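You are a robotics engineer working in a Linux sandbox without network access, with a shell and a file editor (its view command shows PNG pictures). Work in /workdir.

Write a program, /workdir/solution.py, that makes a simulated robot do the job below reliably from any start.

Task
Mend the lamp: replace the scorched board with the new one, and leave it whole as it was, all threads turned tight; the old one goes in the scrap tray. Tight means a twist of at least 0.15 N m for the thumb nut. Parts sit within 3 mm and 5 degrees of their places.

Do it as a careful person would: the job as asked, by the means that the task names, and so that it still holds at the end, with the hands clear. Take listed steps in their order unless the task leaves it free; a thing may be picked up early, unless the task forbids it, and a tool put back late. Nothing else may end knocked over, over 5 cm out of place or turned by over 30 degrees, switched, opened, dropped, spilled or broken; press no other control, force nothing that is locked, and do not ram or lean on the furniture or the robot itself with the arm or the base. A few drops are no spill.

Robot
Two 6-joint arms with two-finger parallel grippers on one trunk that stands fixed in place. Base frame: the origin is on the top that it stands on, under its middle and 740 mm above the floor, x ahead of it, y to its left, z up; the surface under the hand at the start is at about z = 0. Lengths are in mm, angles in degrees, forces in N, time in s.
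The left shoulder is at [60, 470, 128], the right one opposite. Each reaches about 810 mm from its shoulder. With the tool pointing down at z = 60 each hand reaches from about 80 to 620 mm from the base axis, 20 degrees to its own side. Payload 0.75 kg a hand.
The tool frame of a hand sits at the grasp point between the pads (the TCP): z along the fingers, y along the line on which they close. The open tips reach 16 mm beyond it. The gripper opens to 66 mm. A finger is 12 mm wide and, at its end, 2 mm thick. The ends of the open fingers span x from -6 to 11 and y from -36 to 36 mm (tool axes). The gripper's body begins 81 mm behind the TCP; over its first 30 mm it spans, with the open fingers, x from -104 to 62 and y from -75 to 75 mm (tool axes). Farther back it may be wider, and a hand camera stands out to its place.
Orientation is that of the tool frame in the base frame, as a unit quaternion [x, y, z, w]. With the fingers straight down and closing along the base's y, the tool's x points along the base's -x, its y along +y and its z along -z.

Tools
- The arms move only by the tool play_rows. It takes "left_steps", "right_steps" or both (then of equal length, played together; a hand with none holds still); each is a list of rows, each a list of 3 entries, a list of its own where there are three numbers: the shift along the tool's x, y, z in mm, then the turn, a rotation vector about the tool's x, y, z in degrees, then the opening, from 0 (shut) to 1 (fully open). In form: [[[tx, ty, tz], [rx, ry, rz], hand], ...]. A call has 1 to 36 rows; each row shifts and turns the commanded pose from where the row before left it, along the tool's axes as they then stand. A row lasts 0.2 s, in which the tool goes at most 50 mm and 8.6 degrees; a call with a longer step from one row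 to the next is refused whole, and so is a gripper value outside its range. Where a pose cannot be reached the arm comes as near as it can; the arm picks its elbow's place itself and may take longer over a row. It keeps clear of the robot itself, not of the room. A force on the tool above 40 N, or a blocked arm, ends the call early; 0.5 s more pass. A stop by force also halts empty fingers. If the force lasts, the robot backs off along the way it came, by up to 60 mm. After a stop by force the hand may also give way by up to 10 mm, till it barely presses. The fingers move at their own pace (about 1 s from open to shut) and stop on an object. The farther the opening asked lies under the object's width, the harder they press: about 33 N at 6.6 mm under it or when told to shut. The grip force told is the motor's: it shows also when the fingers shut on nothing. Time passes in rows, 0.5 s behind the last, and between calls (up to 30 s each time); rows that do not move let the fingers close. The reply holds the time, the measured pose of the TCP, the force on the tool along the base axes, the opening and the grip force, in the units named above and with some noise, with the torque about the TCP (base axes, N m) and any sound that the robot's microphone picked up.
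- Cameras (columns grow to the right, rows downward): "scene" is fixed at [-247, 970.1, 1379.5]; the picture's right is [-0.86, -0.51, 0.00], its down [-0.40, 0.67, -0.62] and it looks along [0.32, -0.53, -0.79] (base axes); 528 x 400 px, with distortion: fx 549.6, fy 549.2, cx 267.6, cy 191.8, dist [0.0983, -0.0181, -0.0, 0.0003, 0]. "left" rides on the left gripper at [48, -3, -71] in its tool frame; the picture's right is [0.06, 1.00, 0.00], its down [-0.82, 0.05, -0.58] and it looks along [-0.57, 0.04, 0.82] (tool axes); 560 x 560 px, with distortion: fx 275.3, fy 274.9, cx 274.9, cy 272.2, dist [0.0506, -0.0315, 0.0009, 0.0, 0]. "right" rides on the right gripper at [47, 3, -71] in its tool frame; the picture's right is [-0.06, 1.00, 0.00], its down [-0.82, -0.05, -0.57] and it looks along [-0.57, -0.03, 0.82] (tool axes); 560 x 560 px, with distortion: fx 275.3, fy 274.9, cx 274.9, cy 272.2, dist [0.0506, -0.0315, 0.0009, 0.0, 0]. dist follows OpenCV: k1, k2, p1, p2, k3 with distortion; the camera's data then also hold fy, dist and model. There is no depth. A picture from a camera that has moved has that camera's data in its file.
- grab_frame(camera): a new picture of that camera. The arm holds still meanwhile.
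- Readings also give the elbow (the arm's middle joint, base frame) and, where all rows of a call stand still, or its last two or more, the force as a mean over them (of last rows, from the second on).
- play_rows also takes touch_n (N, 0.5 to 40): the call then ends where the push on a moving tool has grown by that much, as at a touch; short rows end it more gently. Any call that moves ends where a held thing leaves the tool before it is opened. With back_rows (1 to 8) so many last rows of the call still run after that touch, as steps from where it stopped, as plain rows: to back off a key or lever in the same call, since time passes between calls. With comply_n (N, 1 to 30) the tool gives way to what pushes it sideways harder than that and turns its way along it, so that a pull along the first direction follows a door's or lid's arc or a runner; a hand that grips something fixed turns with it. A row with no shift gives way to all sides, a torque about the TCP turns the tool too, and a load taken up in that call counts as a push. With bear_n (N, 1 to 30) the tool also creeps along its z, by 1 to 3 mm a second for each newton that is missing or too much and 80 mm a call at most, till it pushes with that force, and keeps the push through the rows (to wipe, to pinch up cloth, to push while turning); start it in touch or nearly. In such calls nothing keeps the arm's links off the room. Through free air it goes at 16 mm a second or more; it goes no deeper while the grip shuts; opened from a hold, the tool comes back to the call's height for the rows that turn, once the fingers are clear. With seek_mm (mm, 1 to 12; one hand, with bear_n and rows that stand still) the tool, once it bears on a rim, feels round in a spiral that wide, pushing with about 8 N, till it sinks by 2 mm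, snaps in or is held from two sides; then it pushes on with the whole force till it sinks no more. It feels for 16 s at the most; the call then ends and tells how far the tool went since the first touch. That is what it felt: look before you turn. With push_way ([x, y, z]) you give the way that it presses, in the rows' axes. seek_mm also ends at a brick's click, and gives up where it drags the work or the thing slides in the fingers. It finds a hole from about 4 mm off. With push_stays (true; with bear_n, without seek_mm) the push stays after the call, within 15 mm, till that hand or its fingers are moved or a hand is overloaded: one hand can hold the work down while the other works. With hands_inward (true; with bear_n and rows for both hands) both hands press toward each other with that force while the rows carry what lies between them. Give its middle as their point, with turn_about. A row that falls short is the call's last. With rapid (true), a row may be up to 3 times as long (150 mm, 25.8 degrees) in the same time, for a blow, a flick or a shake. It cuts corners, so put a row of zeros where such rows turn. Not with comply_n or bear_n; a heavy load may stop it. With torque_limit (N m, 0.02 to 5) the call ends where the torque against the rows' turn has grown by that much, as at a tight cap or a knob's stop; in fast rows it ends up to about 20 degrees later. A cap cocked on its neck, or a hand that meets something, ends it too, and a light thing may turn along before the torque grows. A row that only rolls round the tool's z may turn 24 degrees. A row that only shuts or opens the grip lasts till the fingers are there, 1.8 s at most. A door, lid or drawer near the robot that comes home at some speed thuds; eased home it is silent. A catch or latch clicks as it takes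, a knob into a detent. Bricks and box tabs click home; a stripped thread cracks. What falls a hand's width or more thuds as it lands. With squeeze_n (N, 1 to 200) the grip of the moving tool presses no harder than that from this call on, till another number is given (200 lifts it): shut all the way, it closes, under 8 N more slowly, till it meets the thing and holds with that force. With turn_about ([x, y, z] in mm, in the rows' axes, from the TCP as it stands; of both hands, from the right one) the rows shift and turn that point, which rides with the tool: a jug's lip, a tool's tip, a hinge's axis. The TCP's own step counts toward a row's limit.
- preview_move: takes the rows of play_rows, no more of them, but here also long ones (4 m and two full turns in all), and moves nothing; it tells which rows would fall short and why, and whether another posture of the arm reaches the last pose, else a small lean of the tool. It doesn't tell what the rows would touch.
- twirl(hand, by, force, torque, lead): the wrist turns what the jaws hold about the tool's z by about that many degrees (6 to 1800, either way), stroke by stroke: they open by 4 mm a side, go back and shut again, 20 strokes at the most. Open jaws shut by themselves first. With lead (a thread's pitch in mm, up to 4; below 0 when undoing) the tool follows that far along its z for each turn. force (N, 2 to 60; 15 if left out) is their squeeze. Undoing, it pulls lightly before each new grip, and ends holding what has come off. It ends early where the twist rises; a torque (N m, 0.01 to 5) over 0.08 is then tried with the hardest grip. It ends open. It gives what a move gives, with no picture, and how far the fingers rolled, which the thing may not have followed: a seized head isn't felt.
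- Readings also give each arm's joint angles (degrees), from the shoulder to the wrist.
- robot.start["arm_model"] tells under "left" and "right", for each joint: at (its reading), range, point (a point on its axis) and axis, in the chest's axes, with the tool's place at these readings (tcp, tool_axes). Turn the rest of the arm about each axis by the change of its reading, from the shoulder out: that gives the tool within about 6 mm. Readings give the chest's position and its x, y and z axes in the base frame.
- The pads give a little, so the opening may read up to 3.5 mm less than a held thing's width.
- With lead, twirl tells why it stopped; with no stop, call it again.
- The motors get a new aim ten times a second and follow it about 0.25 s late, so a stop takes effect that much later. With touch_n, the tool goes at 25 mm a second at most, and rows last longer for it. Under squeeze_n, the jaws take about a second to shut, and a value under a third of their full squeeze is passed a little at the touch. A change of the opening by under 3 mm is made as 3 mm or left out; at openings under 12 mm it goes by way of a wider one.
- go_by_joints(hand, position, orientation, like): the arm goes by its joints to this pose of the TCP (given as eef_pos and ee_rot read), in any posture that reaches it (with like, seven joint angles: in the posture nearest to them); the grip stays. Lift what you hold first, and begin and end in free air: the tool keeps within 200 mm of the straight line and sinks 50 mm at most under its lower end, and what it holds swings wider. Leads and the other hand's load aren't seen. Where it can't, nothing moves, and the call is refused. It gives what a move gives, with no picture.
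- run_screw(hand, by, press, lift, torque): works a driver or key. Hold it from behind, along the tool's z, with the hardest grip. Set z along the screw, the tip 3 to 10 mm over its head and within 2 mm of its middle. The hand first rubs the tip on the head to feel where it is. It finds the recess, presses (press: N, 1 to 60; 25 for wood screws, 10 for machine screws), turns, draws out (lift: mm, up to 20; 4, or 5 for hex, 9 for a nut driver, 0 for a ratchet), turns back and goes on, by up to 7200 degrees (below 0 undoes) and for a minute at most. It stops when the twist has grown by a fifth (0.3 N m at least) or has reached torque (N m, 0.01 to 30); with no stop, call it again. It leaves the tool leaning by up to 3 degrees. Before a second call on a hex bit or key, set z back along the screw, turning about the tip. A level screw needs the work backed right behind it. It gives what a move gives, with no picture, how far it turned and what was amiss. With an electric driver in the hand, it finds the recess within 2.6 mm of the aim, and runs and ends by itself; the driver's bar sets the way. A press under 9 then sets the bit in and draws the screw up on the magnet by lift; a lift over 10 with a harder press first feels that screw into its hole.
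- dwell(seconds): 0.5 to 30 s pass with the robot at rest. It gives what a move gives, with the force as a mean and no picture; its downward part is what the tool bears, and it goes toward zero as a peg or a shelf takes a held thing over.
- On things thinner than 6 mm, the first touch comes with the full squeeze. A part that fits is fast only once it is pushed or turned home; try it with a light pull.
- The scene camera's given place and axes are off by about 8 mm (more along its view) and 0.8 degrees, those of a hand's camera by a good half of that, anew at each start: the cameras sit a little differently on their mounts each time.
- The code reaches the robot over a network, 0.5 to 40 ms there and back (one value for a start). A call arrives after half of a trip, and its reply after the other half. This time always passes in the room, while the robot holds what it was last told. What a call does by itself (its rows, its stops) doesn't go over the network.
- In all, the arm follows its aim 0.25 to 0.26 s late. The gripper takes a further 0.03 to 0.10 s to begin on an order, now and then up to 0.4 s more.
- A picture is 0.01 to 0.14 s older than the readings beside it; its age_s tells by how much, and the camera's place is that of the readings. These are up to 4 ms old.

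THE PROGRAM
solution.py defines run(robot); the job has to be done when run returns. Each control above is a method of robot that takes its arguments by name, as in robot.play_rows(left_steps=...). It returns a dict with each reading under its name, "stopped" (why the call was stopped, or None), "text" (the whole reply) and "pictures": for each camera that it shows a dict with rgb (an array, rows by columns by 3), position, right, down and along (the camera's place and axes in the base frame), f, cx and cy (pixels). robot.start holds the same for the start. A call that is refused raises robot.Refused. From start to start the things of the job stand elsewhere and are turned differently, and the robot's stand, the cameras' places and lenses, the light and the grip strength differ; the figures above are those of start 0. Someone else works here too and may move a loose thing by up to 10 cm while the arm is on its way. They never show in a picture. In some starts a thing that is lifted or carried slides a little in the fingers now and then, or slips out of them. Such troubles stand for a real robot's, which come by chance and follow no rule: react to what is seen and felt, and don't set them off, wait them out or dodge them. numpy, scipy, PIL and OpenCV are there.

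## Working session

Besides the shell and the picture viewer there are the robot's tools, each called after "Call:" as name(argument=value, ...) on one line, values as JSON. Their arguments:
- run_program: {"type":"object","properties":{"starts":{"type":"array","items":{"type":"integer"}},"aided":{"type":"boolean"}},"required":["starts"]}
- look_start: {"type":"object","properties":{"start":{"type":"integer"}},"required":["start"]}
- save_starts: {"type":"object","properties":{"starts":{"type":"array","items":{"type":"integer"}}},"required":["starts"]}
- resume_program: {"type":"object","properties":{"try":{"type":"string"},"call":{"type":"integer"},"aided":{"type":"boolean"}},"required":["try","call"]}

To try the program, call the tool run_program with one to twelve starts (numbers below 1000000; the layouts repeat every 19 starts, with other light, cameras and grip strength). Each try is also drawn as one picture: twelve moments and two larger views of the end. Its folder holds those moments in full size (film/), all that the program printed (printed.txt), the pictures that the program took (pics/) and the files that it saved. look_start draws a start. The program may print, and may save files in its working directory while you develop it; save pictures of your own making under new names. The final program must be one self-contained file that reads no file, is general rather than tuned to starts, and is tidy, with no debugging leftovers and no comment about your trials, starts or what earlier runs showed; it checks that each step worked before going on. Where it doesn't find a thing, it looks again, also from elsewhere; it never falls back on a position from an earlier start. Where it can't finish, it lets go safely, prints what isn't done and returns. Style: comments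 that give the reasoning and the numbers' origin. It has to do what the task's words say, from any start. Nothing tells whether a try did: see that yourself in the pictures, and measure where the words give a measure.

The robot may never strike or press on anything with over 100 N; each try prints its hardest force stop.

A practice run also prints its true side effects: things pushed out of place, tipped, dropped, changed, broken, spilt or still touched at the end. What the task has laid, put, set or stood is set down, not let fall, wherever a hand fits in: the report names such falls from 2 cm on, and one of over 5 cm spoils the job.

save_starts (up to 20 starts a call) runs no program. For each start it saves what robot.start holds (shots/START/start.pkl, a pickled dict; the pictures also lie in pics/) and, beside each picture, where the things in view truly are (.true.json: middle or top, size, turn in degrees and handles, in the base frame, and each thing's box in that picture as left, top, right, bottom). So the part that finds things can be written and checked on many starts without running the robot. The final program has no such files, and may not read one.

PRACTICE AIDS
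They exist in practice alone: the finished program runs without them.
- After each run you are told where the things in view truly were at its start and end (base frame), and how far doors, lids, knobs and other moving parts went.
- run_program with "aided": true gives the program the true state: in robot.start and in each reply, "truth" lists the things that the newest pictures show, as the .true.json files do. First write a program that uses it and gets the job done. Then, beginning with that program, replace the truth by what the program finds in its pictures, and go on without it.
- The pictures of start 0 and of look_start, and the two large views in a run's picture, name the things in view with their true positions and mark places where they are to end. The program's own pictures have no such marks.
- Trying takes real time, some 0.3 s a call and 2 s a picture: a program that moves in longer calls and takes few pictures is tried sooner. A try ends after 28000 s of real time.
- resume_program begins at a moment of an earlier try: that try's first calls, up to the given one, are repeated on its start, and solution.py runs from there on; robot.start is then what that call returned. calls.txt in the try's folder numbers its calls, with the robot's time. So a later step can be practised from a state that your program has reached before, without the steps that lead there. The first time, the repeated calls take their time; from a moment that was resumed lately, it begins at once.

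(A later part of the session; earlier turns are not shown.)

```bash
cd /workdir; cat src/a_base.py src/b_vision.py
```

```text
import contextlib
import itertools

import cv2
import numpy as np
from scipy.optimize import least_squares
from scipy.spatial.transform import Rotation


class Mishap(Exception):
    """A step did not work; it may be tried again."""


# ---------------------------------------------------------------- geometry

def turn(vector):
    return cv2.Rodrigues(np.array(vector, float))[0]


def rotvec(matrix):
    return Rotation.from_matrix(matrix).as_rotvec()


def frame(rotation=np.eye(3), origin=(0, 0, 0)):
    pose = np.eye(4)
    pose[:3, :3] = rotation
    pose[:3, 3] = origin
    return pose


def shift(x=0.0, y=0.0, z=0.0):
    return frame(origin=(x, y, z))


def spin(axis, degrees):
    return frame(turn(np.eye(3)["xyz".index(axis)] * np.radians(degrees)))


def flat(x, y, yaw, z=0.0):
    """The pose of something that lies level."""
    return shift(x, y, z) @ spin("z", yaw)


def inv(pose):
    return frame(pose[:3, :3].T, -pose[:3, :3].T @ pose[:3, 3])


def apply(pose, points):
    return np.asarray(points, float) @ pose[:3, :3].T + pose[:3, 3]


def twist(six):
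    return frame(turn(six[3:]), six[:3])


def untwist(pose):
    return np.r_[pose[:3, 3], rotvec(pose[:3, :3])]


def unit(v):
    return v / np.maximum(np.linalg.norm(v, axis=-1, keepdims=True), 1e-12)


def yaw_of(pose):
    return np.degrees(np.arctan2(pose[1, 0], pose[0, 0]))


def tilt_of(pose):
    return np.degrees(np.arccos(np.clip(pose[2, 2], -1, 1)))


def levelled(pose, z):
    return flat(pose[0, 3], pose[1, 3], yaw_of(pose), z)


def raised(pose, z):
    """The same pose, lifted to z if it lies lower."""
    return shift(z=max(0.0, z - pose[2, 3])) @ pose


def wrap(degrees, period=360.0):
    return (degrees + period / 2) % period - period / 2


def gap(goal, pose):
    """What is missing from pose to goal, along and about the base's axes (mm, radians)."""
    return np.r_[goal[:3, 3] - pose[:3, 3], rotvec(goal[:3, :3] @ pose[:3, :3].T)]


def apart(a, b):
    """Distance of two poses, seen from above."""
    return float(np.hypot(*(a[:2, 3] - b[:2, 3])))


TO_RADIANS = np.r_[1, 1, 1, [np.pi / 180] * 3]  # for three lengths and three angles

# Fingers straight down; the camera then looks along the +x of the frame that this is put on.
DOWN = spin("y", 180)


# ---------------------------------------------------------------- pictures

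class Picture:
    """One camera picture, its lens and (as .pose) where the camera is believed to be."""

    def __init__(self, data):
        axes = np.array([data["right"], data["down"], data["along"]], float).T
        self.pose = frame(Rotation.from_matrix(axes).as_matrix(), data["position"])
        self.focal = np.array([data["f"], data.get("fy", data["f"])], float)
        self.centre = np.array([data["cx"], data["cy"]], float)
        self.dist = np.array(data.get("dist", np.zeros(5)), float)
        self.rgb = np.asarray(data["rgb"])
        self.smooth = cv2.GaussianBlur(self.rgb.astype(np.float32), (0, 0), 0.7)
        self.size = np.array(self.rgb.shape[1::-1])
        self.hidden = np.zeros(self.rgb.shape[:2], np.uint8)
        self.balance = np.ones(3)

    def pixel(self, points):
        """Project points given in the camera's frame."""
        depth = np.maximum(points[..., 2], 1e-3)
        x, y = points[..., 0] / depth, points[..., 1] / depth
        k1, k2, p1, p2, k3 = self.dist
        r2 = np.minimum(x * x + y * y, 2.2)  # beyond the picture's corner the polynomial folds back
        gain = 1 + r2 * (k1 + r2 * (k2 + r2 * k3))
        bent = [x * gain + 2 * p1 * x * y + p2 * (r2 + 2 * x * x),
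                y * gain + p1 * (r2 + 2 * y * y) + 2 * p2 * x * y]
        return np.stack(bent, -1) * self.focal + self.centre

    def shows(self, points):
        """Pixels of points in the camera's frame, and whether each is in the picture and not behind a finger."""
        pixels = self.pixel(points)
        ok = (points[..., 2] > 15) & (pixels > 3).all(-1) & (pixels < self.size - 4).all(-1)
        whole = np.clip(np.round(pixels), 0, self.size - 1).astype(int)
        return pixels, ok & (self.hidden[whole[..., 1], whole[..., 0]] == 0)

    def sample(self, pixels, image=None):
        pixels = np.clip(pixels, -9, 9999).astype(np.float32)
        return cv2.remap(self.smooth if image is None else image, pixels[..., 0], pixels[..., 1],
                         cv2.INTER_LINEAR, borderMode=cv2.BORDER_REPLICATE)


# An edge is a row of 12 numbers: point, tangent, outward direction, and the way in RGB
# in which the inside differs from the outside (zeros: any way).
RED, YELLOW, PALE = (1, -0.5, -0.5), (0.5, 0.2, -0.7), (-0.3, 0.6, 0.6)
DARK, BRIGHT, ANY = (-0.3, -0.3, -0.5), (0.5, 0.3, 0.2), (0, 0, 0)


def edge_rows(points, tangent, outward, sense):
    return np.hstack([points] + [np.broadcast_to(v, points.shape) for v in (tangent, outward, sense)])


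def line(start, end, outward, sense, pitch=3.0):
    start, end = np.array(start, float), np.array(end, float)
    count = max(2, int(np.linalg.norm(end - start) / pitch))
    points = start + (end - start) * ((np.arange(count) + 0.5) / count)[:, None]
    return edge_rows(points, unit(end - start), outward, sense)


def ring(centre, radius, sense, count=20):
    angle = (np.arange(count) + 0.5) * 2 * np.pi / count
    outward = np.c_[np.cos(angle), np.sin(angle), 0 * angle]
    return edge_rows(np.array(centre) + radius * outward, np.cross([0, 0, 1], outward), outward, sense)


def outline(box, eye, sense, rounding=0.0, pitch=3.0):
    """The silhouette of a box (centre, half sizes) with rounded edges, as seen from eye."""
    centre, core = np.array(box[0], float), np.array(box[1], float) - rounding
    rows = [np.zeros((0, 12))]
    for a in range(3):
        along, b, c = np.eye(3)[a], (a + 1) % 3, (a + 2) % 3
        for side_b, side_c in ((-1, -1), (-1, 1), (1, -1), (1, 1)):
            middle = centre + np.eye(3)[b] * side_b * core[b] + np.eye(3)[c] * side_c * core[c]
            sight = (eye - middle) * (1 - along)
            lean = min(1.0, rounding / np.linalg.norm(sight))
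            for hand in (-1, 1):
                outward = hand * np.cross(along, unit(sight)) * np.sqrt(1 - lean ** 2) + unit(sight) * lean
                if outward[b] * side_b > 0 and outward[c] * side_c > 0:
                    at = middle + rounding * outward
                    rows.append(line(at - along * core[a], at + along * core[a], outward, sense, pitch))
    return np.vstack(rows)


def crosses(eye, points, box, margin=0.0, beyond=False):
    """Whether the sight lines to points meet a box on their way (or, with beyond, anywhere)."""
    sight = points - eye
    sight = np.where(abs(sight) < 1e-9, 1e-9, sight)
    half = np.array(box[1]) + margin
    near, far = (box[0] - half - eye) / sight, (box[0] + half - eye) / sight
    enter, leave = np.minimum(near, far).max(1), np.maximum(near, far).min(1)
    return (enter < leave) & (leave > 0) & (beyond | (enter < 1))


def covered(eye, points, covers, margin, beyond=False):
    """Which points lie behind any of the covers, each a pose and its boxes."""
    hidden = np.zeros(len(points), bool)
    for pose, boxes in covers:
        for box in boxes:
            hidden |= crosses(apply(inv(pose), eye), apply(inv(pose), points), box, margin, beyond)
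    return hidden


def measure_edges(picture, pose, edges, reach):
    """Look across each visible model edge, reach pixels to either side, for the colour step that suits it.

    Returns those edges, the pixels found, the normals in the picture and a weight from 0 to 1."""
    pixels, ok = picture.shows(apply(pose, edges[:, :3]))
    edges, pixels = edges[ok], pixels[ok]
    if len(edges) == 0:
        return edges, pixels, pixels, np.zeros(0)
    tangent = unit(picture.pixel(apply(pose, edges[:, :3] + 0.1 * edges[:, 3:6])) - pixels)
    normal = tangent[:, ::-1] * [1, -1]
    outward = picture.pixel(apply(pose, edges[:, :3] + 0.1 * edges[:, 6:9])) - pixels
    normal *= np.where((outward * normal).sum(1) < 0, -1, 1)[:, None]
    steps = np.arange(-reach - 1, reach + 1.01, 0.5)
    across = pixels[:, None] + steps[None, :, None] * normal[:, None]
    profile = sum(picture.sample(across + k * tangent[:, None]) for k in (-1.2, 0, 1.2)) / 3
    slope, steps = profile[:, :-2] - profile[:, 2:], steps[1:-1]
    sense = edges[:, 9:12]
    score = np.where(sense.any(1)[:, None], np.einsum("nmc,nc->nm", slope, sense),
                     np.linalg.norm(slope, axis=2) / np.sqrt(3))
    peak = np.zeros(score.shape, bool)
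    peak[:, 1:-1] = (score[:, 1:-1] >= score[:, :-2]) & (score[:, 1:-1] > score[:, 2:])
    merit = np.sqrt(np.maximum(score, 0)) * np.exp(-0.5 * (steps / (0.8 * reach)) ** 2)
    best = np.clip(np.argmax(np.where(peak, merit, -1), 1), 1, len(steps) - 2)
    each = np.arange(len(edges))
    left, top, right = score[each, best - 1], score[each, best], score[each, best + 1]
    offset = steps[best] + 0.25 * np.clip((left - right) / np.minimum(left - 2 * top + right, -1e-6), -1, 1)
    # Grain makes steps of about 2 grey levels per pixel; from 12 on an edge counts fully.
    weight = np.where(peak[each, best], np.clip((top - 2) / 10, 0, 1), 0)
    return edges, pixels + offset[:, None] * normal, normal, weight


GOOD, SURE = 0.6, 0.85  # a fit is believed from the first share on; in clear view true ones pass the second


class Fit:
    """A fitted pose, the share of its edges that the pictures bear out, and how firmly they pin it."""

    def __init__(self, pose, share=0.0, count=0, firmness=np.zeros((6, 6))):
        self.pose, self.share, self.count, self.firmness = pose, share, count, firmness

    def __lt__(self, other):
        return self.share * self.count < other.share * other.count


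def fit_pose(sights, guess, sigma, reaches=(10, 6, 3, 2, 2), start=None):
    """Lay a body's model edges on those in pictures.

    sights: (picture, the camera's pose, edges as a function of the eye in the body's frame).
    sigma says how far the body may lie off the guess: mm along and degrees about its own axes."""
    prior = np.diag(1 / (sigma * TO_RADIANS) ** 2)
    pose = guess if start is None else start
    for reach in reaches:
        found = []
        for picture, camera, edges in sights:
            seen = inv(camera) @ pose
            found.append(measure_edges(picture, seen, edges(inv(seen)[:3, 3]), reach))
        weight = np.concatenate([f[3] for f in found])
        if len(weight) < 8:
            return Fit(pose)

        def misses(at):
            return np.concatenate([((pixels - picture.pixel(apply(inv(camera) @ at, rows[:, :3]))) * normal).sum(1)
                                   for (picture, camera, _), (rows, pixels, normal, _) in zip(sights, found)])

        miss = misses(pose)
        slopes = np.stack([(miss - misses(pose @ twist(np.eye(6)[k] * step))) / step
                           for k, step in enumerate([1e-2] * 3 + [1e-4] * 3)], 1)
        for round_ in range(4):
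            scale = max(0.5, reach / (2 + round_))
            trust = weight / (1 + (miss / scale) ** 2) ** 2 / (2 * scale) ** 2
            firmness = slopes.T @ (slopes * trust[:, None])
            pull = slopes.T @ (trust * miss) + prior @ untwist(inv(pose) @ guess)
            pose = pose @ twist(np.linalg.solve(firmness + prior, pull))
            miss = misses(pose)
    # Play between parts and glare on white ones put an edge up to 0.9 mm off: 1 to 2 pixels, by its distance.
    # A long part still matches most of its edges when it is off lengthwise, so x and y are judged apart.
    good = (abs(miss) < np.clip(0.9 * np.linalg.norm(slopes[:, :3], axis=1), 1, 2)) & (weight > 0.25)
    bearing = 1 - np.vstack([f[0] for f in found])[:, 3:5] ** 2
    return Fit(pose, float((good @ bearing / (bearing.sum(0) + 1)).min()), int((good & (abs(miss) < 1)).sum()), firmness)


def from_above(picture, pose, half, step):
    """The picture as it lies on the xy plane of pose: balanced colours, where they are known, and the points."""
    x, y = np.meshgrid(np.arange(-half[0], half[0] + step / 2, step), np.arange(-half[1], half[1] + step / 2, step))
    points = apply(pose, np.stack([x, y, 0 * x], -1))
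    pixels, known = picture.shows(apply(inv(picture.pose), points))
    return picture.sample(pixels) * picture.balance, known, points


# Each camera's brightness and cast are balanced so that the blue-grey table top reads as this.
TABLE_RGB = np.array([128.0, 150.0, 160.0])


def balance_of(picture):
    """The gains for a camera, from what is bluish in its picture: under any cast, only the table is."""
    colours = picture.smooth[:picture.size[1] // 2].reshape(-1, 3)
    table = colours[(colours[:, 2] > 1.1 * colours[:, 0]) & (colours[:, 1] > 60)]
    return TABLE_RGB / np.median(table, 0) if len(table) > 0.05 * len(colours) else np.ones(3)


def is_table(r, g, b):
    return (r < 0.925 * g) & (b > 0.98 * g) & (g > 40)


def is_other(r, g, b):
    return ~is_table(r, g, b)


def is_red(r, g, b):
    return (r - g > 0.16 * r + 6) & (g - b < 0.6 * (r - g))


def is_green(r, g, b):
    return (g - r > 0.1 * g + 3) & (g - b > 0.1 * g + 3)


def is_yellow(r, g, b):
    return (g - b > 0.3 * r + 6) & (r > g)


def is_white(r, g, b):
    return (r > 0.925 * g) & (b > 0.8 * r) & (g > 120)


def find_patch(pictures, colour, boxes, around, span, yaws, covers):
    """Where a level patch of one colour, shaped like the boxes from above, lies within span of the pose around.

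    Returns the pose and a score: 1 where all of it is seen in that colour and none of its surroundings."""
    half = np.max([np.abs(centre) + half for centre, half in boxes], 0)[:2]
    step = float(np.clip(half[1] / 5, 2, 4))
    votes = []
    for picture in pictures:
        rgb, known, points = from_above(picture, around, [span + half[0] + 12] * 2, step)
        known[known] = ~covered(picture.pose[:3, 3], points[known], covers, 2.0, True)
        suits = colour(*np.moveaxis(rgb, -1, 0))
        votes.append([known & suits, known & ~suits])
    coloured, other = np.mean(votes, 0, np.float32)
    radius = int(np.linalg.norm(half + 12) / step)
    x, y = np.meshgrid(*[np.arange(-radius, radius + 1) * step] * 2)
    far = np.linalg.norm(points[..., :2] - around[:2, 3], axis=-1) > span
    best = (around, -1.0)
    for yaw in yaws:
        own = apply(spin("z", -yaw), np.stack([x, y, 0 * x], -1))
        out = np.min([(abs(own - centre) - half)[..., :2].max(-1) for centre, half in boxes], 0)
        inside, rim = (out <= 0).astype(np.float32), ((out > 0) & (out < 12)).astype(np.float32)
        score = (cv2.filter2D(coloured, -1, inside - rim, borderType=cv2.BORDER_CONSTANT)
                 - 0.5 * cv2.filter2D(other, -1, inside, borderType=cv2.BORDER_CONSTANT)) / inside.sum()
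        score[far] = -1
        at = np.unravel_index(np.argmax(score), score.shape)
        if score[at] > best[1]:
            best = (frame(around[:3, :3], points[at]) @ spin("z", yaw), float(score[at]))
    return best
```

```bash
cd /workdir; cat src/c_parts.py src/e_table.py
```

```text
# ---------------------------------------------------------------- the parts
# Each part's frame lies in the middle of its underside, x along its length. The sizes (mm) were
# measured in hand camera pictures. A box is its centre and its half sizes.

STUD_X, STUD_TOP, PIN_X, PIN_TOP, CASE_TOP = 103.0, 65.0, 56.0, 42.0, 32.0
CASE_BOX = ((0, 0, 16), (125, 40, 16))
# Studs and pins, made wide enough that none gets between a finger's edges, or between a finger and a part.
POSTS = [((side * x, 0, top / 2), (7, 7, top / 2)) for x, top in ((STUD_X, STUD_TOP), (PIN_X, PIN_TOP)) for side in (-1, 1)]
BOARD_BOX = ((0, 0, 6), (70, 15, 6))
BOARD_MIDDLE, BOARD_ENDS = [((0, 0, 6), (50, 15, 6))], [((x, 0, 6), (10, 15, 6)) for x in (-60, 60)]
REFLECTOR_BARS = ([((0, y, 9), (115, 3.5, 9)) for y in (-22.5, 22.5)]
                  + [((x, 0, 9), (20.5, 26, 9)) for x in (-94.5, 94.5)])
FLANGE_BOX = ((0, 0, 2.5), (115, 26, 2.5))
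DOME_BOX = ((0, 0, 9), (68, 25, 6))
NUT_BOX = ((0, 0, 8), (11, 11, 8))
TRAY_BOX = ((0, 0, 14), (100, 60, 14))
TRAY_WALLS = [((x, 0, 14), (2, 60, 14)) for x in (-98, 98)] + [((0, y, 14), (100, 2, 14)) for y in (-58, 58)]
TRAY_FLOOR = 4.0


def oblong(half_x, half_y, z, sense, pitch=3.0):
    """The four edges of a level oblong."""
    return np.vstack([line((side * half_x, -half_y, z), (side * half_x, half_y, z), (side, 0, 0), sense, pitch / 2)
                      for side in (-1, 1)]
                     + [line((-half_x, side * half_y, z), (half_x, side * half_y, z), (0, side, 0), sense, pitch)
                        for side in (-1, 1)])


def placed(edges, pose):
    rotation = pose[:3, :3].T
    return np.hstack([apply(pose, edges[:, :3]), edges[:, 3:6] @ rotation, edges[:, 6:9] @ rotation, edges[:, 9:]])


def unhidden(edges, eye, covers, margin=1.5, beyond=False):
    return edges[~covered(eye, edges[:, :3], covers, margin, beyond)]


def wires(box, eye, solids):
    """Those of a box's twelve edges that the solids, a list of boxes, leave in sight."""
    centre, half = np.array(box, float)
    corners = [np.array(sides) for sides in itertools.product((-1, 1), repeat=3)]
    rows = [line(centre + a * half, centre + b * half, (a + b) / 2, ANY, 5.0 if a[0] != b[0] else 2.5)
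            for a, b in itertools.combinations(corners, 2) if a @ b == 1]
    return unhidden(np.vstack(rows), eye, [(np.eye(4), solids)], -0.2)


def top_shows(eye):
    return eye[2] > 0.4 * np.linalg.norm(eye)


def nut_edges(eye):
    return np.vstack([ring((0, 0, 16), 10.9, ANY, 32), ring((0, 0, 16), 3.27, ANY, 12)])


def board_edges(eye):
    """The coloured middle, the pale ends, their holes and the eight outer LEDs, which no board has burnt."""
    ends, led = oblong(70, 14.8, 12, ANY), oblong(2.5, 2.5, 13.3, (0.6, 0.4, 0), 4.0)
    return np.vstack([oblong(50, 14.8, 12, ANY), ends[abs(ends[:, 0]) > 52]]
                     + [ring((x, 0, 12), 3.25, DARK, 10) for x in (-PIN_X, PIN_X)]
                     + [placed(led, shift(x, y)) for x in (-42, -28, 28, 42) for y in (-7, 7)])


def board_askew(eye):
    return np.vstack([wires(BOARD_BOX, eye, [BOARD_BOX])] + [board_edges(eye)] * int(top_shows(eye)))


def reflector_askew(eye):
    return np.vstack([wires(((0, 0, 9), half), eye, REFLECTOR_BARS) for half in ((115, 26, 9), (74, 19, 9))])


def reflector_edges(eye):
    """The white top face; its sides and the window's walls are always darker."""
    return np.vstack([oblong(115, 26, 18, BRIGHT, 5.0), oblong(74, 19, 18, DARK, 5.0)])


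def lens_edges(eye):
    """Flange and dome against their surroundings, and the upright strokes of ON AIR, which tell its ends apart."""
    flange = unhidden(outline(FLANGE_BOX, eye, RED), eye, [(np.eye(4), [DOME_BOX])], 0.0, True)
    dome = outline(DOME_BOX, eye, RED, 2.0)
    dome = unhidden(dome[dome[:, 2] > 8], eye, [(np.eye(4), [FLANGE_BOX])], 0.3, True)
    strokes = [line((x, -10, 15), (x, 10, 15), (side, 0, 0), PALE, 2.0)
               for x, side in ((-29.0, -1), (-9.9, 1), (25.7, -1), (30.4, 1), (34.7, -1))]
    return np.vstack([flange, dome] + ([ring((-43.75, 0, 15), 11.5, PALE)] + strokes) * int(top_shows(eye)))


def case_edges(eye):
    """Its outline, the pale plate inside and, from close by, the flat end of a stud."""
    edges = outline(CASE_BOX, eye, DARK, 3.0, 5.0)
    studs = [ring(tip, 2.15, ANY, 24) for tip in ((-STUD_X, 0, STUD_TOP), (STUD_X, 0, STUD_TOP)) if np.linalg.norm(eye - tip) < 140]
    return np.vstack([edges[edges[:, 2] > 10], oblong(80, 20, CASE_TOP, BRIGHT, 5.0)] + studs)


def tray_edges(eye):
    """The rim where it stands against the table, without its round corners."""
    rim = oblong(100, 60, 28, YELLOW, 6.0)
    return rim[((abs(rim[:, 0]) < 86) | (abs(rim[:, 1]) < 46)) & (((eye - rim[:, :3]) * rim[:, 6:9]).sum(1) < 10)]


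class Part:
    """A loose thing: its shape, and what it rests on or is held by (None: the table).

    It is searched for by a colour and the boxes that have it; period is the turn after which it is the same.
    A part that may fall and lie askew also has edges_askew, which hold for a view from any side."""

    def __init__(self, name, boxes, edges, period, colour=is_other, patch=None, edges_askew=None):
        self.name, self.boxes, self.edges, self.period, self.colour = name, boxes, edges, period, colour
        self.size = np.max([np.abs(centre) + half for centre, half in boxes], 0) * [2, 2, 1]
        self.patch, self.edges_askew = patch or boxes, edges_askew
        self.on, self.local, self.views = None, None, []

    def width(self, grip):
        """The size between the fingers, for a pose of the hand in the part's frame."""
        return self.size[2] if abs(grip[2, 1]) > 0.7 else self.size[1]

    def corners(self):
        return np.array(list(itertools.product((-0.5, 0.5), (-0.5, 0.5), (0, 1)))) * self.size

    @property
    def pose(self):
        return self.local if self.on is None else self.on.pose @ self.local

    def put(self, pose, on=None, views=()):
        """Note where the part is now, and which pictures show it there."""
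        self.on, self.local, self.views = on, pose if on is None else inv(on.pose) @ pose, list(views)


# A fingertip's corners in the tool's frame, and how its two visible long edges run back from
# them, per mm of z: fitted to hand camera pictures at several openings.
TIP_Z, TIP_NEAR, TIP_FAR, TIP_THICK = 16.0, 8.3, -1.55, 2.0
OUTER_RUN, INNER_RUN = np.array([0.199, 0.437, -1]), np.array([-0.366, 0.102, -1])


def finger_lines(width):
    """For the +y finger: near corner, far corner, and points far up its outer and inner edges."""
    near, far = np.array([TIP_NEAR, width / 2 - 0.13, TIP_Z]), np.array([TIP_FAR, width / 2 - 0.13, TIP_Z])
    back = near + [0, TIP_THICK, 0]
    return near, far, back + np.outer(np.linspace(0, 45, 16), OUTER_RUN), far + np.outer(np.linspace(0, 75, 26), INNER_RUN)


def finger_edges(width):
    near, far, outer, inner = finger_lines(width)
    one = np.vstack([line(near - [1, 0, 0], far + [1, 0, 0], (0, -1, 0.3), DARK, 0.8),
                     line(outer[1], outer[10], (1, 0, 0), DARK, 1.5),
                     line(inner[1], inner[15], (0, -1, 0), DARK, 2.0)])
    return np.vstack([one, one * np.r_[[1, -1, 1] * 3, 1, 1, 1]])


def hand_points(width):
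    """Points on both fingers' edges and on the front of the gripper's body, in the tool's frame."""
    near, _, outer, inner = finger_lines(width)
    body = [(x, y, -81) for x in np.linspace(-104, 62, 9) for y in (25, 50, 75)]
    one = np.vstack([near, outer, inner, np.c_[inner[:16, 0], outer[:, 1:]], body])
    return np.vstack([one, one * [1, -1, 1]])


def finger_mask(picture, mount, width):
    """The part of a hand camera's picture that the fingers may hide, with 4 pixels to spare."""
    mask = np.zeros(picture.rgb.shape[:2], np.uint8)
    near, _, outer, inner = finger_lines(width)
    for side in (-1, 1):
        tip, out, inside = (picture.pixel(apply(inv(mount), p * [1, side, 1])) for p in (near, outer, inner))
        wing = picture.centre[0] + side * picture.size[0]
        corners = [[wing, out[-1, 1]], [wing, 2 * picture.size[1]], [inside[-1, 0], 2 * picture.size[1]]]
        cv2.fillPoly(mask, [np.round(np.vstack([tip, out, corners, inside[::-1]])).astype(np.int32)], 1)
    return cv2.dilate(mask, np.ones((9, 9), np.uint8))


# ---------------------------------------------------------------- the table

class Table:
    """A map of the table before the left arm: where it is bare, and where something tall may stand."""

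    STEP, MIDDLE, HALF = 5.0, shift(350, 200), (450, 650)

    def __init__(self, pictures, parts):
        self.bare = False
        for picture in pictures:
            rgb, known, self.points = from_above(picture, self.MIDDLE, self.HALF, self.STEP)
            sight = self.points - picture.pose[:3, 3]
            steep = np.linalg.norm(sight[..., :2], axis=-1) < 1.7 * abs(sight[..., 2])
            self.bare = self.bare | (known & steep & is_table(*np.moveaxis(rgb, -1, 0)))
        # Table lies under the parts too, and in the strips that they hide.
        for part in parts:
            self.bare |= self.under(part.pose, part.size, 30)
        # What is not bare (or has not been seen) counts as tall where it is over 160 mm wide, which the tray with
        # its shadow is not; 125 mm from there takes in the corners. So do the robot's trunk and the feet of its arms.
        core = self.distance(~self.bare) > 80
        tall = ~self.bare & (self.distance(~core) < 125)
        for y, radius in ((0, 70), (470, 80), (-470, 80)):
            tall |= np.linalg.norm(self.points[..., :2] - (60 * (y != 0), y), axis=-1) < radius
        self.bare &= ~tall
        self.headroom = self.distance(~tall)

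    def under(self, pose, size, margin=0.0):
        return (abs(apply(inv(pose), self.points)[..., :2]) < np.array(size[:2]) / 2 + margin).all(-1)

    def distance(self, free):
        return cv2.distanceTransform(np.pad(free, 1).astype(np.uint8), cv2.DIST_L2, 5)[1:-1, 1:-1] * self.STEP

    def room(self, parts):
        """How far each point lies from anything but bare table, with these parts on it; below 0, how far within."""
        free = self.bare.copy()
        for part in parts:
            free &= ~self.under(part.pose, part.size, 2)
        return self.distance(free) - self.distance(~free)

    def at(self, field, points):
        cell = np.round((points[..., :2] - self.points[0, 0, :2]) / self.STEP).astype(int)
        return field[np.clip(cell[..., 1], 0, field.shape[0] - 1), np.clip(cell[..., 0], 0, field.shape[1] - 1)]

    def place_for(self, part, others, arms, near, reach=FAR - 40):
        """A bare place for the part that these arms reach: roomy, close to near, and little turned."""
        room, points = self.room(others), self.points[::2, ::2].reshape(-1, 3)
        for arm in arms:
            out = np.linalg.norm(points[:, :2] - arm.shoulder[:2], axis=1)
            points = points[(out > NEAR + 30) & (out < reach)]
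        # The hand is 130 mm in radius, but only from 100 mm up, and a stand-up card leans away from its foot.
        way = part.pose[:3, 3] + np.linspace(0, 1, 20)[:, None, None] * (points - part.pose[:3, 3])
        headroom = self.at(self.headroom, way)
        points = points[(headroom[-1] > 85) & (headroom.min(0) > np.minimum(100, headroom[[0, -1]].min(0) - 10))]
        best = (-np.inf, None)
        for angle in range(-90, 90, 15) if len(points) else ():
            turned = flat(0, 0, yaw_of(part.pose) + angle)
            spine = np.outer(np.linspace(-0.5, 0.5, 13) * (part.size[0] - part.size[1] / 2), turned[:3, 0])
            margin = self.at(room, points[:, None] + spine).min(1) - part.size[1] / 2
            merit = np.minimum(margin, 42) - 0.08 * np.linalg.norm(points[:, :2] - near[:2, 3], axis=1) - 0.05 * abs(angle)
            merit[margin < 24] = -np.inf  # the open fingers stand 20 mm out at the height of the lamp
            if merit.max() > best[0]:
                best = (merit.max(), shift(*points[np.argmax(merit)]) @ turned)
        if best[1] is None:
            raise Mishap("no bare place for the " + part.name)
        return best[1]

    def slides(self, part, others, suits, angles):
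        """Places that suit, nearest first, to which the part can slide: 10 mm clear of everything, or as clear as it is."""
        start, room = part.pose, self.room(others)
        rim = oblong(*part.size[:2] / 2, 0, ANY, 15.0)[:, :3]
        least = np.minimum(10, self.at(room, apply(start, rim)).min() - 4)
        moves = itertools.product(range(-200, 201, 10), range(-200, 201, 10), angles)
        for x, y, angle in sorted(moves, key=lambda move: np.hypot(*move[:2]) + 1.5 * abs(move[2])):
            if suits(shift(x, y) @ start @ spin("z", angle)):
                way = [shift(share * x, share * y) @ start @ spin("z", share * angle) for share in np.linspace(0.1, 1, 10)]
                if all(self.at(room, apply(pose, rim)).min() > least for pose in way):
                    yield way[-1]
```

```bash
cd /workdir; cat src/d_arm.py
```

```text
# ---------------------------------------------------------------- the arms

OPEN = 66.0
WRIST = 200.0  # from the wrist's bend to the TCP
TRAVEL_Z = 112.0  # of the TCP: a carried part then passes some 20 mm over the nuts on the lamp
# With the fingers down at TRAVEL_Z the arm is stretched at 577 mm from its shoulder. It sets the tool
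# finely up to 550 mm, and from 200 mm on a long part in the hand swings clear of the arm's own foot.
# Nearer than 180 mm it will not hold the open fingers upright.
NEAREST, NEAR, FAR, FARTHEST = 180.0, 200.0, 550.0, 565.0
REAL_JOINTS = [0, 1, 3, 4, 5, 6]  # the third of the seven angles is always 0
JOINT_SETS = [np.array(chosen) for chosen in itertools.product((False, True), repeat=6)][1:]


class Arm:
    """One arm. Poses given to it are true poses; it keeps track of how they differ from its readings."""

    def __init__(self, robot, side):
        self.robot, self.side = robot, side
        model = robot.start["arm_model"][side]
        chest = np.array([0, 0, robot.start["chest position"][2]])
        self.zero = np.array(model["at"])[REAL_JOINTS]
        self.pivots = np.array(model["point"])[REAL_JOINTS] + chest
        self.axes = unit(np.array(model["axis"])[REAL_JOINTS])
        self.range = np.array(model["range"])[REAL_JOINTS]
        self.tool = frame(Rotation.from_matrix(np.array(model["tool_axes"]).T).as_matrix(), model["tcp"] + chest)
        self.shoulder = self.pivots[1]
        self.offsets = np.zeros(6)  # true joint angles less those read
        self.trim = np.zeros(6)  # what the commands have lately lacked
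        self.read(robot.start)
        self.command = self.joints.copy()  # what the motors were last told
        self.aim = self.joints.copy()  # where that was meant to bring the joints
        self.opening = 1.0
        self.mount = inv(self.forward(self.joints)) @ Picture(robot.start["pictures"][side]).pose
        self.mount_firmness, self.balance = None, np.ones(3)
        self.calibrated = False

    def forward(self, joints, with_slopes=False):
        pose, pivots, axes = np.eye(4), [], []
        for pivot, axis, angle in zip(self.pivots, self.axes, np.radians(joints - self.zero)):
            pivots.append(apply(pose, pivot))
            axes.append(pose[:3, :3] @ axis)
            rotation = turn(axis * angle)
            pose = pose @ frame(rotation, pivot - rotation @ pivot)
        pose = pose @ self.tool
        if not with_slopes:
            return pose
        return pose, np.vstack([np.cross(axes, pose[:3, 3] - pivots).T, np.transpose(axes)]) * np.pi / 180

    def inverse(self, pose, joints):
        """Joint angles for a pose, starting from joints; a degree counts like 3.5 mm, as at the wrist."""
        weights = np.array([1, 1, 1, 200, 200, 200.0])
        for _ in range(60):
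            now, slopes = self.forward(joints, True)
            slopes = slopes * weights[:, None]
            step = np.linalg.solve(slopes.T @ slopes + 0.003 * np.eye(6), slopes.T @ (weights * gap(pose, now)))
            joints = joints + step * min(1.0, 15 / max(abs(step).max(), 1e-9))
            if abs(step).max() < 3e-3:
                break
        return joints

    def read(self, reply):
        """Take in a reply. Joints, place and turn are each rounded; weighed by that, together they tell more."""
        self.reply = reply
        told = frame(Rotation.from_quat(reply[self.side + "_ee_rot"]).as_matrix(), reply[self.side + "_eef_pos"])
        joints = np.array(reply[self.side + "_joint angles"], float)[REAL_JOINTS]
        pose, slopes = self.forward(joints, True)
        weights = 1 / np.r_[[0.1] * 3, [np.radians(0.05)] * 3]
        slopes = slopes * weights[:, None]
        self.joints = joints + np.linalg.solve(slopes.T @ slopes + np.eye(6) / 0.035 ** 2,
                                               slopes.T @ (weights * gap(told, pose)))
        self.width = reply[self.side + "_grip_width"]

    @property
    def pose(self):
        return self.forward(self.joints + self.offsets)

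    @property
    def aimed(self):
        return self.forward(self.aim + self.offsets)

    def out(self, pose):
        """How far pose lies from the shoulder, seen from above."""
        return float(np.hypot(*(pose[:2, 3] - self.shoulder[:2])))

    def post(self, out, bearing, z, pitch=0.0):
        """A pose at a bearing from straight ahead toward the robot's middle, the camera looking outward."""
        inward = -np.sign(self.shoulder[1])
        return flat(*self.shoulder[:2], inward * bearing) @ shift(out, 0, z) @ DOWN @ spin("y", -pitch)

    def facing(self, place, z, lean):
        """A frame at height z over place, its x pointing away from the shoulder, its z leaning toward it."""
        out = place[:2, 3] - self.shoulder[:2]
        return flat(*place[:2, 3], np.degrees(np.arctan2(out[1], out[0])), z) @ spin("y", -lean)

    def solve(self, pose):
        """The readings at which the tool is truly at pose, with the elbow up and the wrist unflipped."""
        out = pose[:2, 3] - self.shoulder[:2]
        waist = np.degrees(np.arctan2(out[1], out[0])) * self.axes[0, 2]
        seed = np.array([waist, 5.0, 90.0, 0.0, 85.0, 0.0])
        seed[5] = np.degrees(rotvec(self.forward(seed)[:3, :3].T @ pose[:3, :3]) @ (self.tool[:3, :3].T @ self.axes[5]))
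        joints = self.inverse(pose, seed) - self.offsets
        joints[5] = wrap(joints[5])
        return joints

    def handiest(self, poses):
        """Which of these poses of the tool needs the least roll of the wrist."""
        return int(np.argmin([abs(self.solve(raised(pose, 70))[5]) for pose in poses]))

    def order(self, joints, ways=0.0):
        """The command that holds the joints at these angles or, with ways of +-1, just moves them there.

        Shoulder and elbow sag, and each joint only follows once the command leads it by its friction.
        Both were measured by stepping the joints up and down at reaches of 280 to 530 mm."""
        out = self.out(self.forward(joints))
        sag = np.array([0, (out - 95) / 335, 0.45, 0, 0, 0])
        friction = np.array([0.13, out / 590, 0.43, 0.1, 0.2, 0.14])
        return joints - sag + self.trim + ways * friction

    def anchor(self):
        """Rows build on the commanded pose, which no reading tells; naming a pose outright makes it known."""
        self.trim, self.aim = np.zeros(6), self.joints.copy()
        command = self.order(self.joints)
        pose = self.forward(command)
        try:
            self.read(self.robot.go_by_joints(hand=self.side, position=pose[:3, 3].tolist(),
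                                              orientation=Rotation.from_matrix(pose[:3, :3]).as_quat().tolist(),
                                              like=np.insert(command, 2, 0).tolist()))
            self.command = command
        except self.robot.Refused:
            pass  # the command as reckoned so far has to do

    def play(self, commands, **options):
        """Send commands for the joints, one to a row. False if a limit among the options ended the call."""
        rows, waiting = [], list(commands)
        while waiting:
            step = untwist(inv(self.forward(self.command)) @ self.forward(waiting[0]))
            slide, swing = step[:3], np.degrees(step[3:])
            only_rolls = np.array_equal(waiting[0][:5], self.command[:5])
            if np.linalg.norm(slide) > 48 or np.linalg.norm(swing) > (23.5 if only_rolls else 8.4):
                waiting.insert(0, (self.command + waiting[0]) / 2)
                continue
            rows.append([slide.tolist(), swing.tolist(), float(self.opening)])
            self.command = waiting.pop(0)
        for first in range(0, len(rows), 36):
            try:
                self.read(self.robot.play_rows(**{self.side + "_steps": rows[first:first + 36]}, **options))
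            except self.robot.Refused as refusal:
                raise Mishap(refusal)
            if self.reply["stopped"]:
                self.command, self.aim = self.joints.copy(), self.joints.copy()
                if not options:
                    raise Mishap(self.reply["stopped"])
                return False
        return True

    def follow(self, path, rest=0, **options):
        """Lead the joints along a list of angles, then rest for some rows."""
        ways = np.clip(np.diff([self.aim] + list(path), axis=0) / 0.02, -1, 1)
        commands = [self.order(joints, way) for joints, way in zip(path, ways)]
        self.aim = path[-1].copy()
        return self.play(commands + commands[-1:] * rest, **options)

    def move(self, pose, stride=30.0, rest=0, **options):
        """Go to pose in a straight line, easing in and out, at up to stride mm (a quarter of that in degrees) a row."""
        start, end = self.aim, self.solve(pose)
        ends = [self.forward(joints) for joints in (start, end)]
        length = max(np.linalg.norm(gap(*ends)[:3]), 4.0 * abs(end - start).max(), 4.0 * np.degrees(np.linalg.norm(gap(*ends)[3:])))
        count = int(np.ceil(length / stride)) + 1
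        speed = np.minimum(1.0, np.minimum(np.arange(count) + 1.0, count - np.arange(count)) / 2)
        nearest = min(NEAR, self.out(ends[0]), self.out(ends[1]))
        path = []
        for share in np.cumsum(speed) / speed.sum():
            joints = start + share * (end - start)
            place = ends[0][:3, 3] + share * (ends[1][:3, 3] - ends[0][:3, 3])
            out = place[:2] - self.shoulder[:2]
            place[:2] += unit(out) * max(0.0, nearest - np.linalg.norm(out))  # round the arm's own foot
            path.append(self.inverse(frame(self.forward(joints)[:3, :3], place), joints))
        return self.follow(path, rest, **options)

    def drag(self, pose):
        """Go to pose against a heavy thing's friction. That bends the arm back by some 40 mm, so it is led on."""
        self.move(pose, 8, 2)
        goal = self.aim
        for _ in range(2):
            print("drag", gap(pose, self.pose) * D, self.reply[self.side + "_ft_force"])  #DBG
            self.follow(np.linspace(self.aim, self.aim + goal - self.joints, 6)[1:], 2)
        print("drag", gap(pose, self.pose) * D, self.reply[self.side + "_ft_force"])  #DBG
        self.aim = self.joints.copy()
        self.follow([self.aim], 1)

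    def roll(self, to, rest=0, step=23.0, **options):
        """Turn the last joint alone to a reading."""
        path = np.tile(self.aim, (max(1, int(np.ceil(abs(to - self.aim[5]) / step))), 1))
        path[:, 5] = np.linspace(self.aim[5], to, len(path) + 1)[1:]
        commands = np.tile(self.order(self.aim), (len(path), 1))
        commands[:, 5] = path[:, 5]
        self.aim = path[-1]
        return self.play(list(commands) + [commands[-1]] * rest, **options)

    def rise(self):
        if self.aimed[2, 3] < TRAVEL_Z - 3:
            self.move(raised(self.aimed, TRAVEL_Z), 12)

    def travel(self, pose):
        """Go straight up, across above everything on the table, and straight down to pose."""
        self.rise()
        self.move(raised(pose, TRAVEL_Z), rest=1)
        self.anchor()
        if pose[2, 3] < TRAVEL_Z:
            self.move(pose, 12, 1)

    def withdraw(self):
        self.rise()
        self.move(self.post(220, 0, 220), rest=1)

    def grip(self, width, rest=1, **options):
        self.opening = float(np.clip(width / OPEN, 0, 1))
        return self.follow([self.aim], rest, **options)

    def settle(self, pose, within=0.5, height=1.5, lever=100.0, tries=10):
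        """Bring the tool to pose by the readings: within so many mm across and in height.

        A turn about the vertical counts by how it moves a point at lever. A joint that is moved lands
        with a scatter of 0.08 degrees, so each try moves only those joints that promise the least miss."""
        weights = np.array([1, 1, within / height, 60, 60, lever])
        for attempt in range(tries + 1):
            now, slopes = self.forward(self.joints + self.offsets, True)
            miss, slopes = weights * gap(pose, now), slopes * weights[:, None]
            if np.linalg.norm(miss) < within or attempt == tries:
                break
            plans = []
            for chosen in JOINT_SETS:
                step = np.zeros(6)
                step[chosen] = np.linalg.lstsq(slopes[:, chosen], miss, rcond=None)[0]
                plans.append((np.sum((miss - slopes @ step) ** 2) + np.sum((0.08 * slopes[:, chosen]) ** 2), step))
            step = min(plans, key=lambda plan: plan[0])[1]
            shares = np.linspace(0, 1, 2 + int(np.linalg.norm(miss / weights) / 3))[1:]
            self.aim = self.joints + step
            commands = [self.order(self.joints + share * step, np.sign(step)) for share in shares]
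            self.play(commands + commands[-1:])
            self.trim += 0.5 * np.clip(self.aim - self.joints, -0.4, 0.4)
        self.aim = self.joints.copy()

    def look(self):
        picture = Picture(self.robot.grab_frame(camera=self.side)["pictures"][self.side])
        picture.joints, picture.width, picture.hand = self.joints.copy(), self.width, self.pose
        picture.pose, picture.balance = picture.hand @ self.mount, self.balance
        picture.hidden = finger_mask(picture, self.mount, self.width)
        return picture

    def find_mount(self):
        """Find where the camera sits on the hand, from the dark fingers at two openings against the table.

        The table in that view also gives the camera's colour cast."""
        for bearing in (25, 0, 50):
            self.move(self.post(240, bearing, 250, -25))
            pictures = []
            for width in (24.0, OPEN):
                self.grip(width, 2)
                pictures.append(self.look())
                pictures[-1].hidden[:] = 0
            sights = [(p, self.mount, lambda eye, w=p.width: finger_edges(w)) for p in pictures]
            fits = [fit_pose(sights, np.eye(4), (15, 15, 15, 0.5, 0.5, 0.5), (24, 16, 10, 6, 3, 2, 2),
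                             shift(*(self.mount[:3, 2] * depth))) for depth in (-12, 0, 12)]
            best = max(fits, key=lambda fit: fit.count)
            if best.share > GOOD:
                self.mount, self.mount_firmness = inv(best.pose) @ self.mount, best.firmness
                self.balance = balance_of(pictures[1])
                return
        raise Mishap("the %s camera does not show the fingers" % self.side)

    def calibrate(self, views):
        """Find the joints' offsets and refine the camera's mount, from pictures of one thing that lies level.

        views: (picture, the thing's fit in it). Returns the thing's pose, or None if the views disagree."""
        fingers = np.linalg.cholesky(self.mount_firmness + np.diag((np.r_[0.1, 0.1, 0.1, 2, 2, 2] / TO_RADIANS) ** 2)).T
        seen = [(picture.joints, inv(picture.pose) @ fit.pose, np.linalg.cholesky(fit.firmness + 1e-6 * np.eye(6)).T)
                for picture, fit in views]
        guess = levelled(views[-1][1].pose, 0)

        def misses(x):
            # The offsets expected, in degrees: the readings are off mostly in the three light wrist joints.
            rows = [x[:6] / [1.0, 0.5, 0.7, 3, 2, 3], fingers @ (x[6:12] * TO_RADIANS)]
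            for joints, in_camera, firm in seen:
                camera = self.forward(joints + x[:6]) @ twist(x[6:12] * TO_RADIANS) @ self.mount
                rows.append(0.7 * firm @ untwist(inv(camera @ in_camera) @ guess @ flat(*x[12:])))
            return np.concatenate(rows)

        result = least_squares(misses, np.r_[self.offsets, np.zeros(9)], loss="soft_l1", f_scale=2.0)
        print("cal", self.side, len(views), result.x.round(2), round(result.cost, 1))  #DBG
        if result.cost > 15 * len(views):
            return None
        self.offsets, self.mount = result.x[:6], twist(result.x[6:12] * TO_RADIANS) @ self.mount
        self.calibrated = True
        return guess @ flat(*result.x[12:])
```

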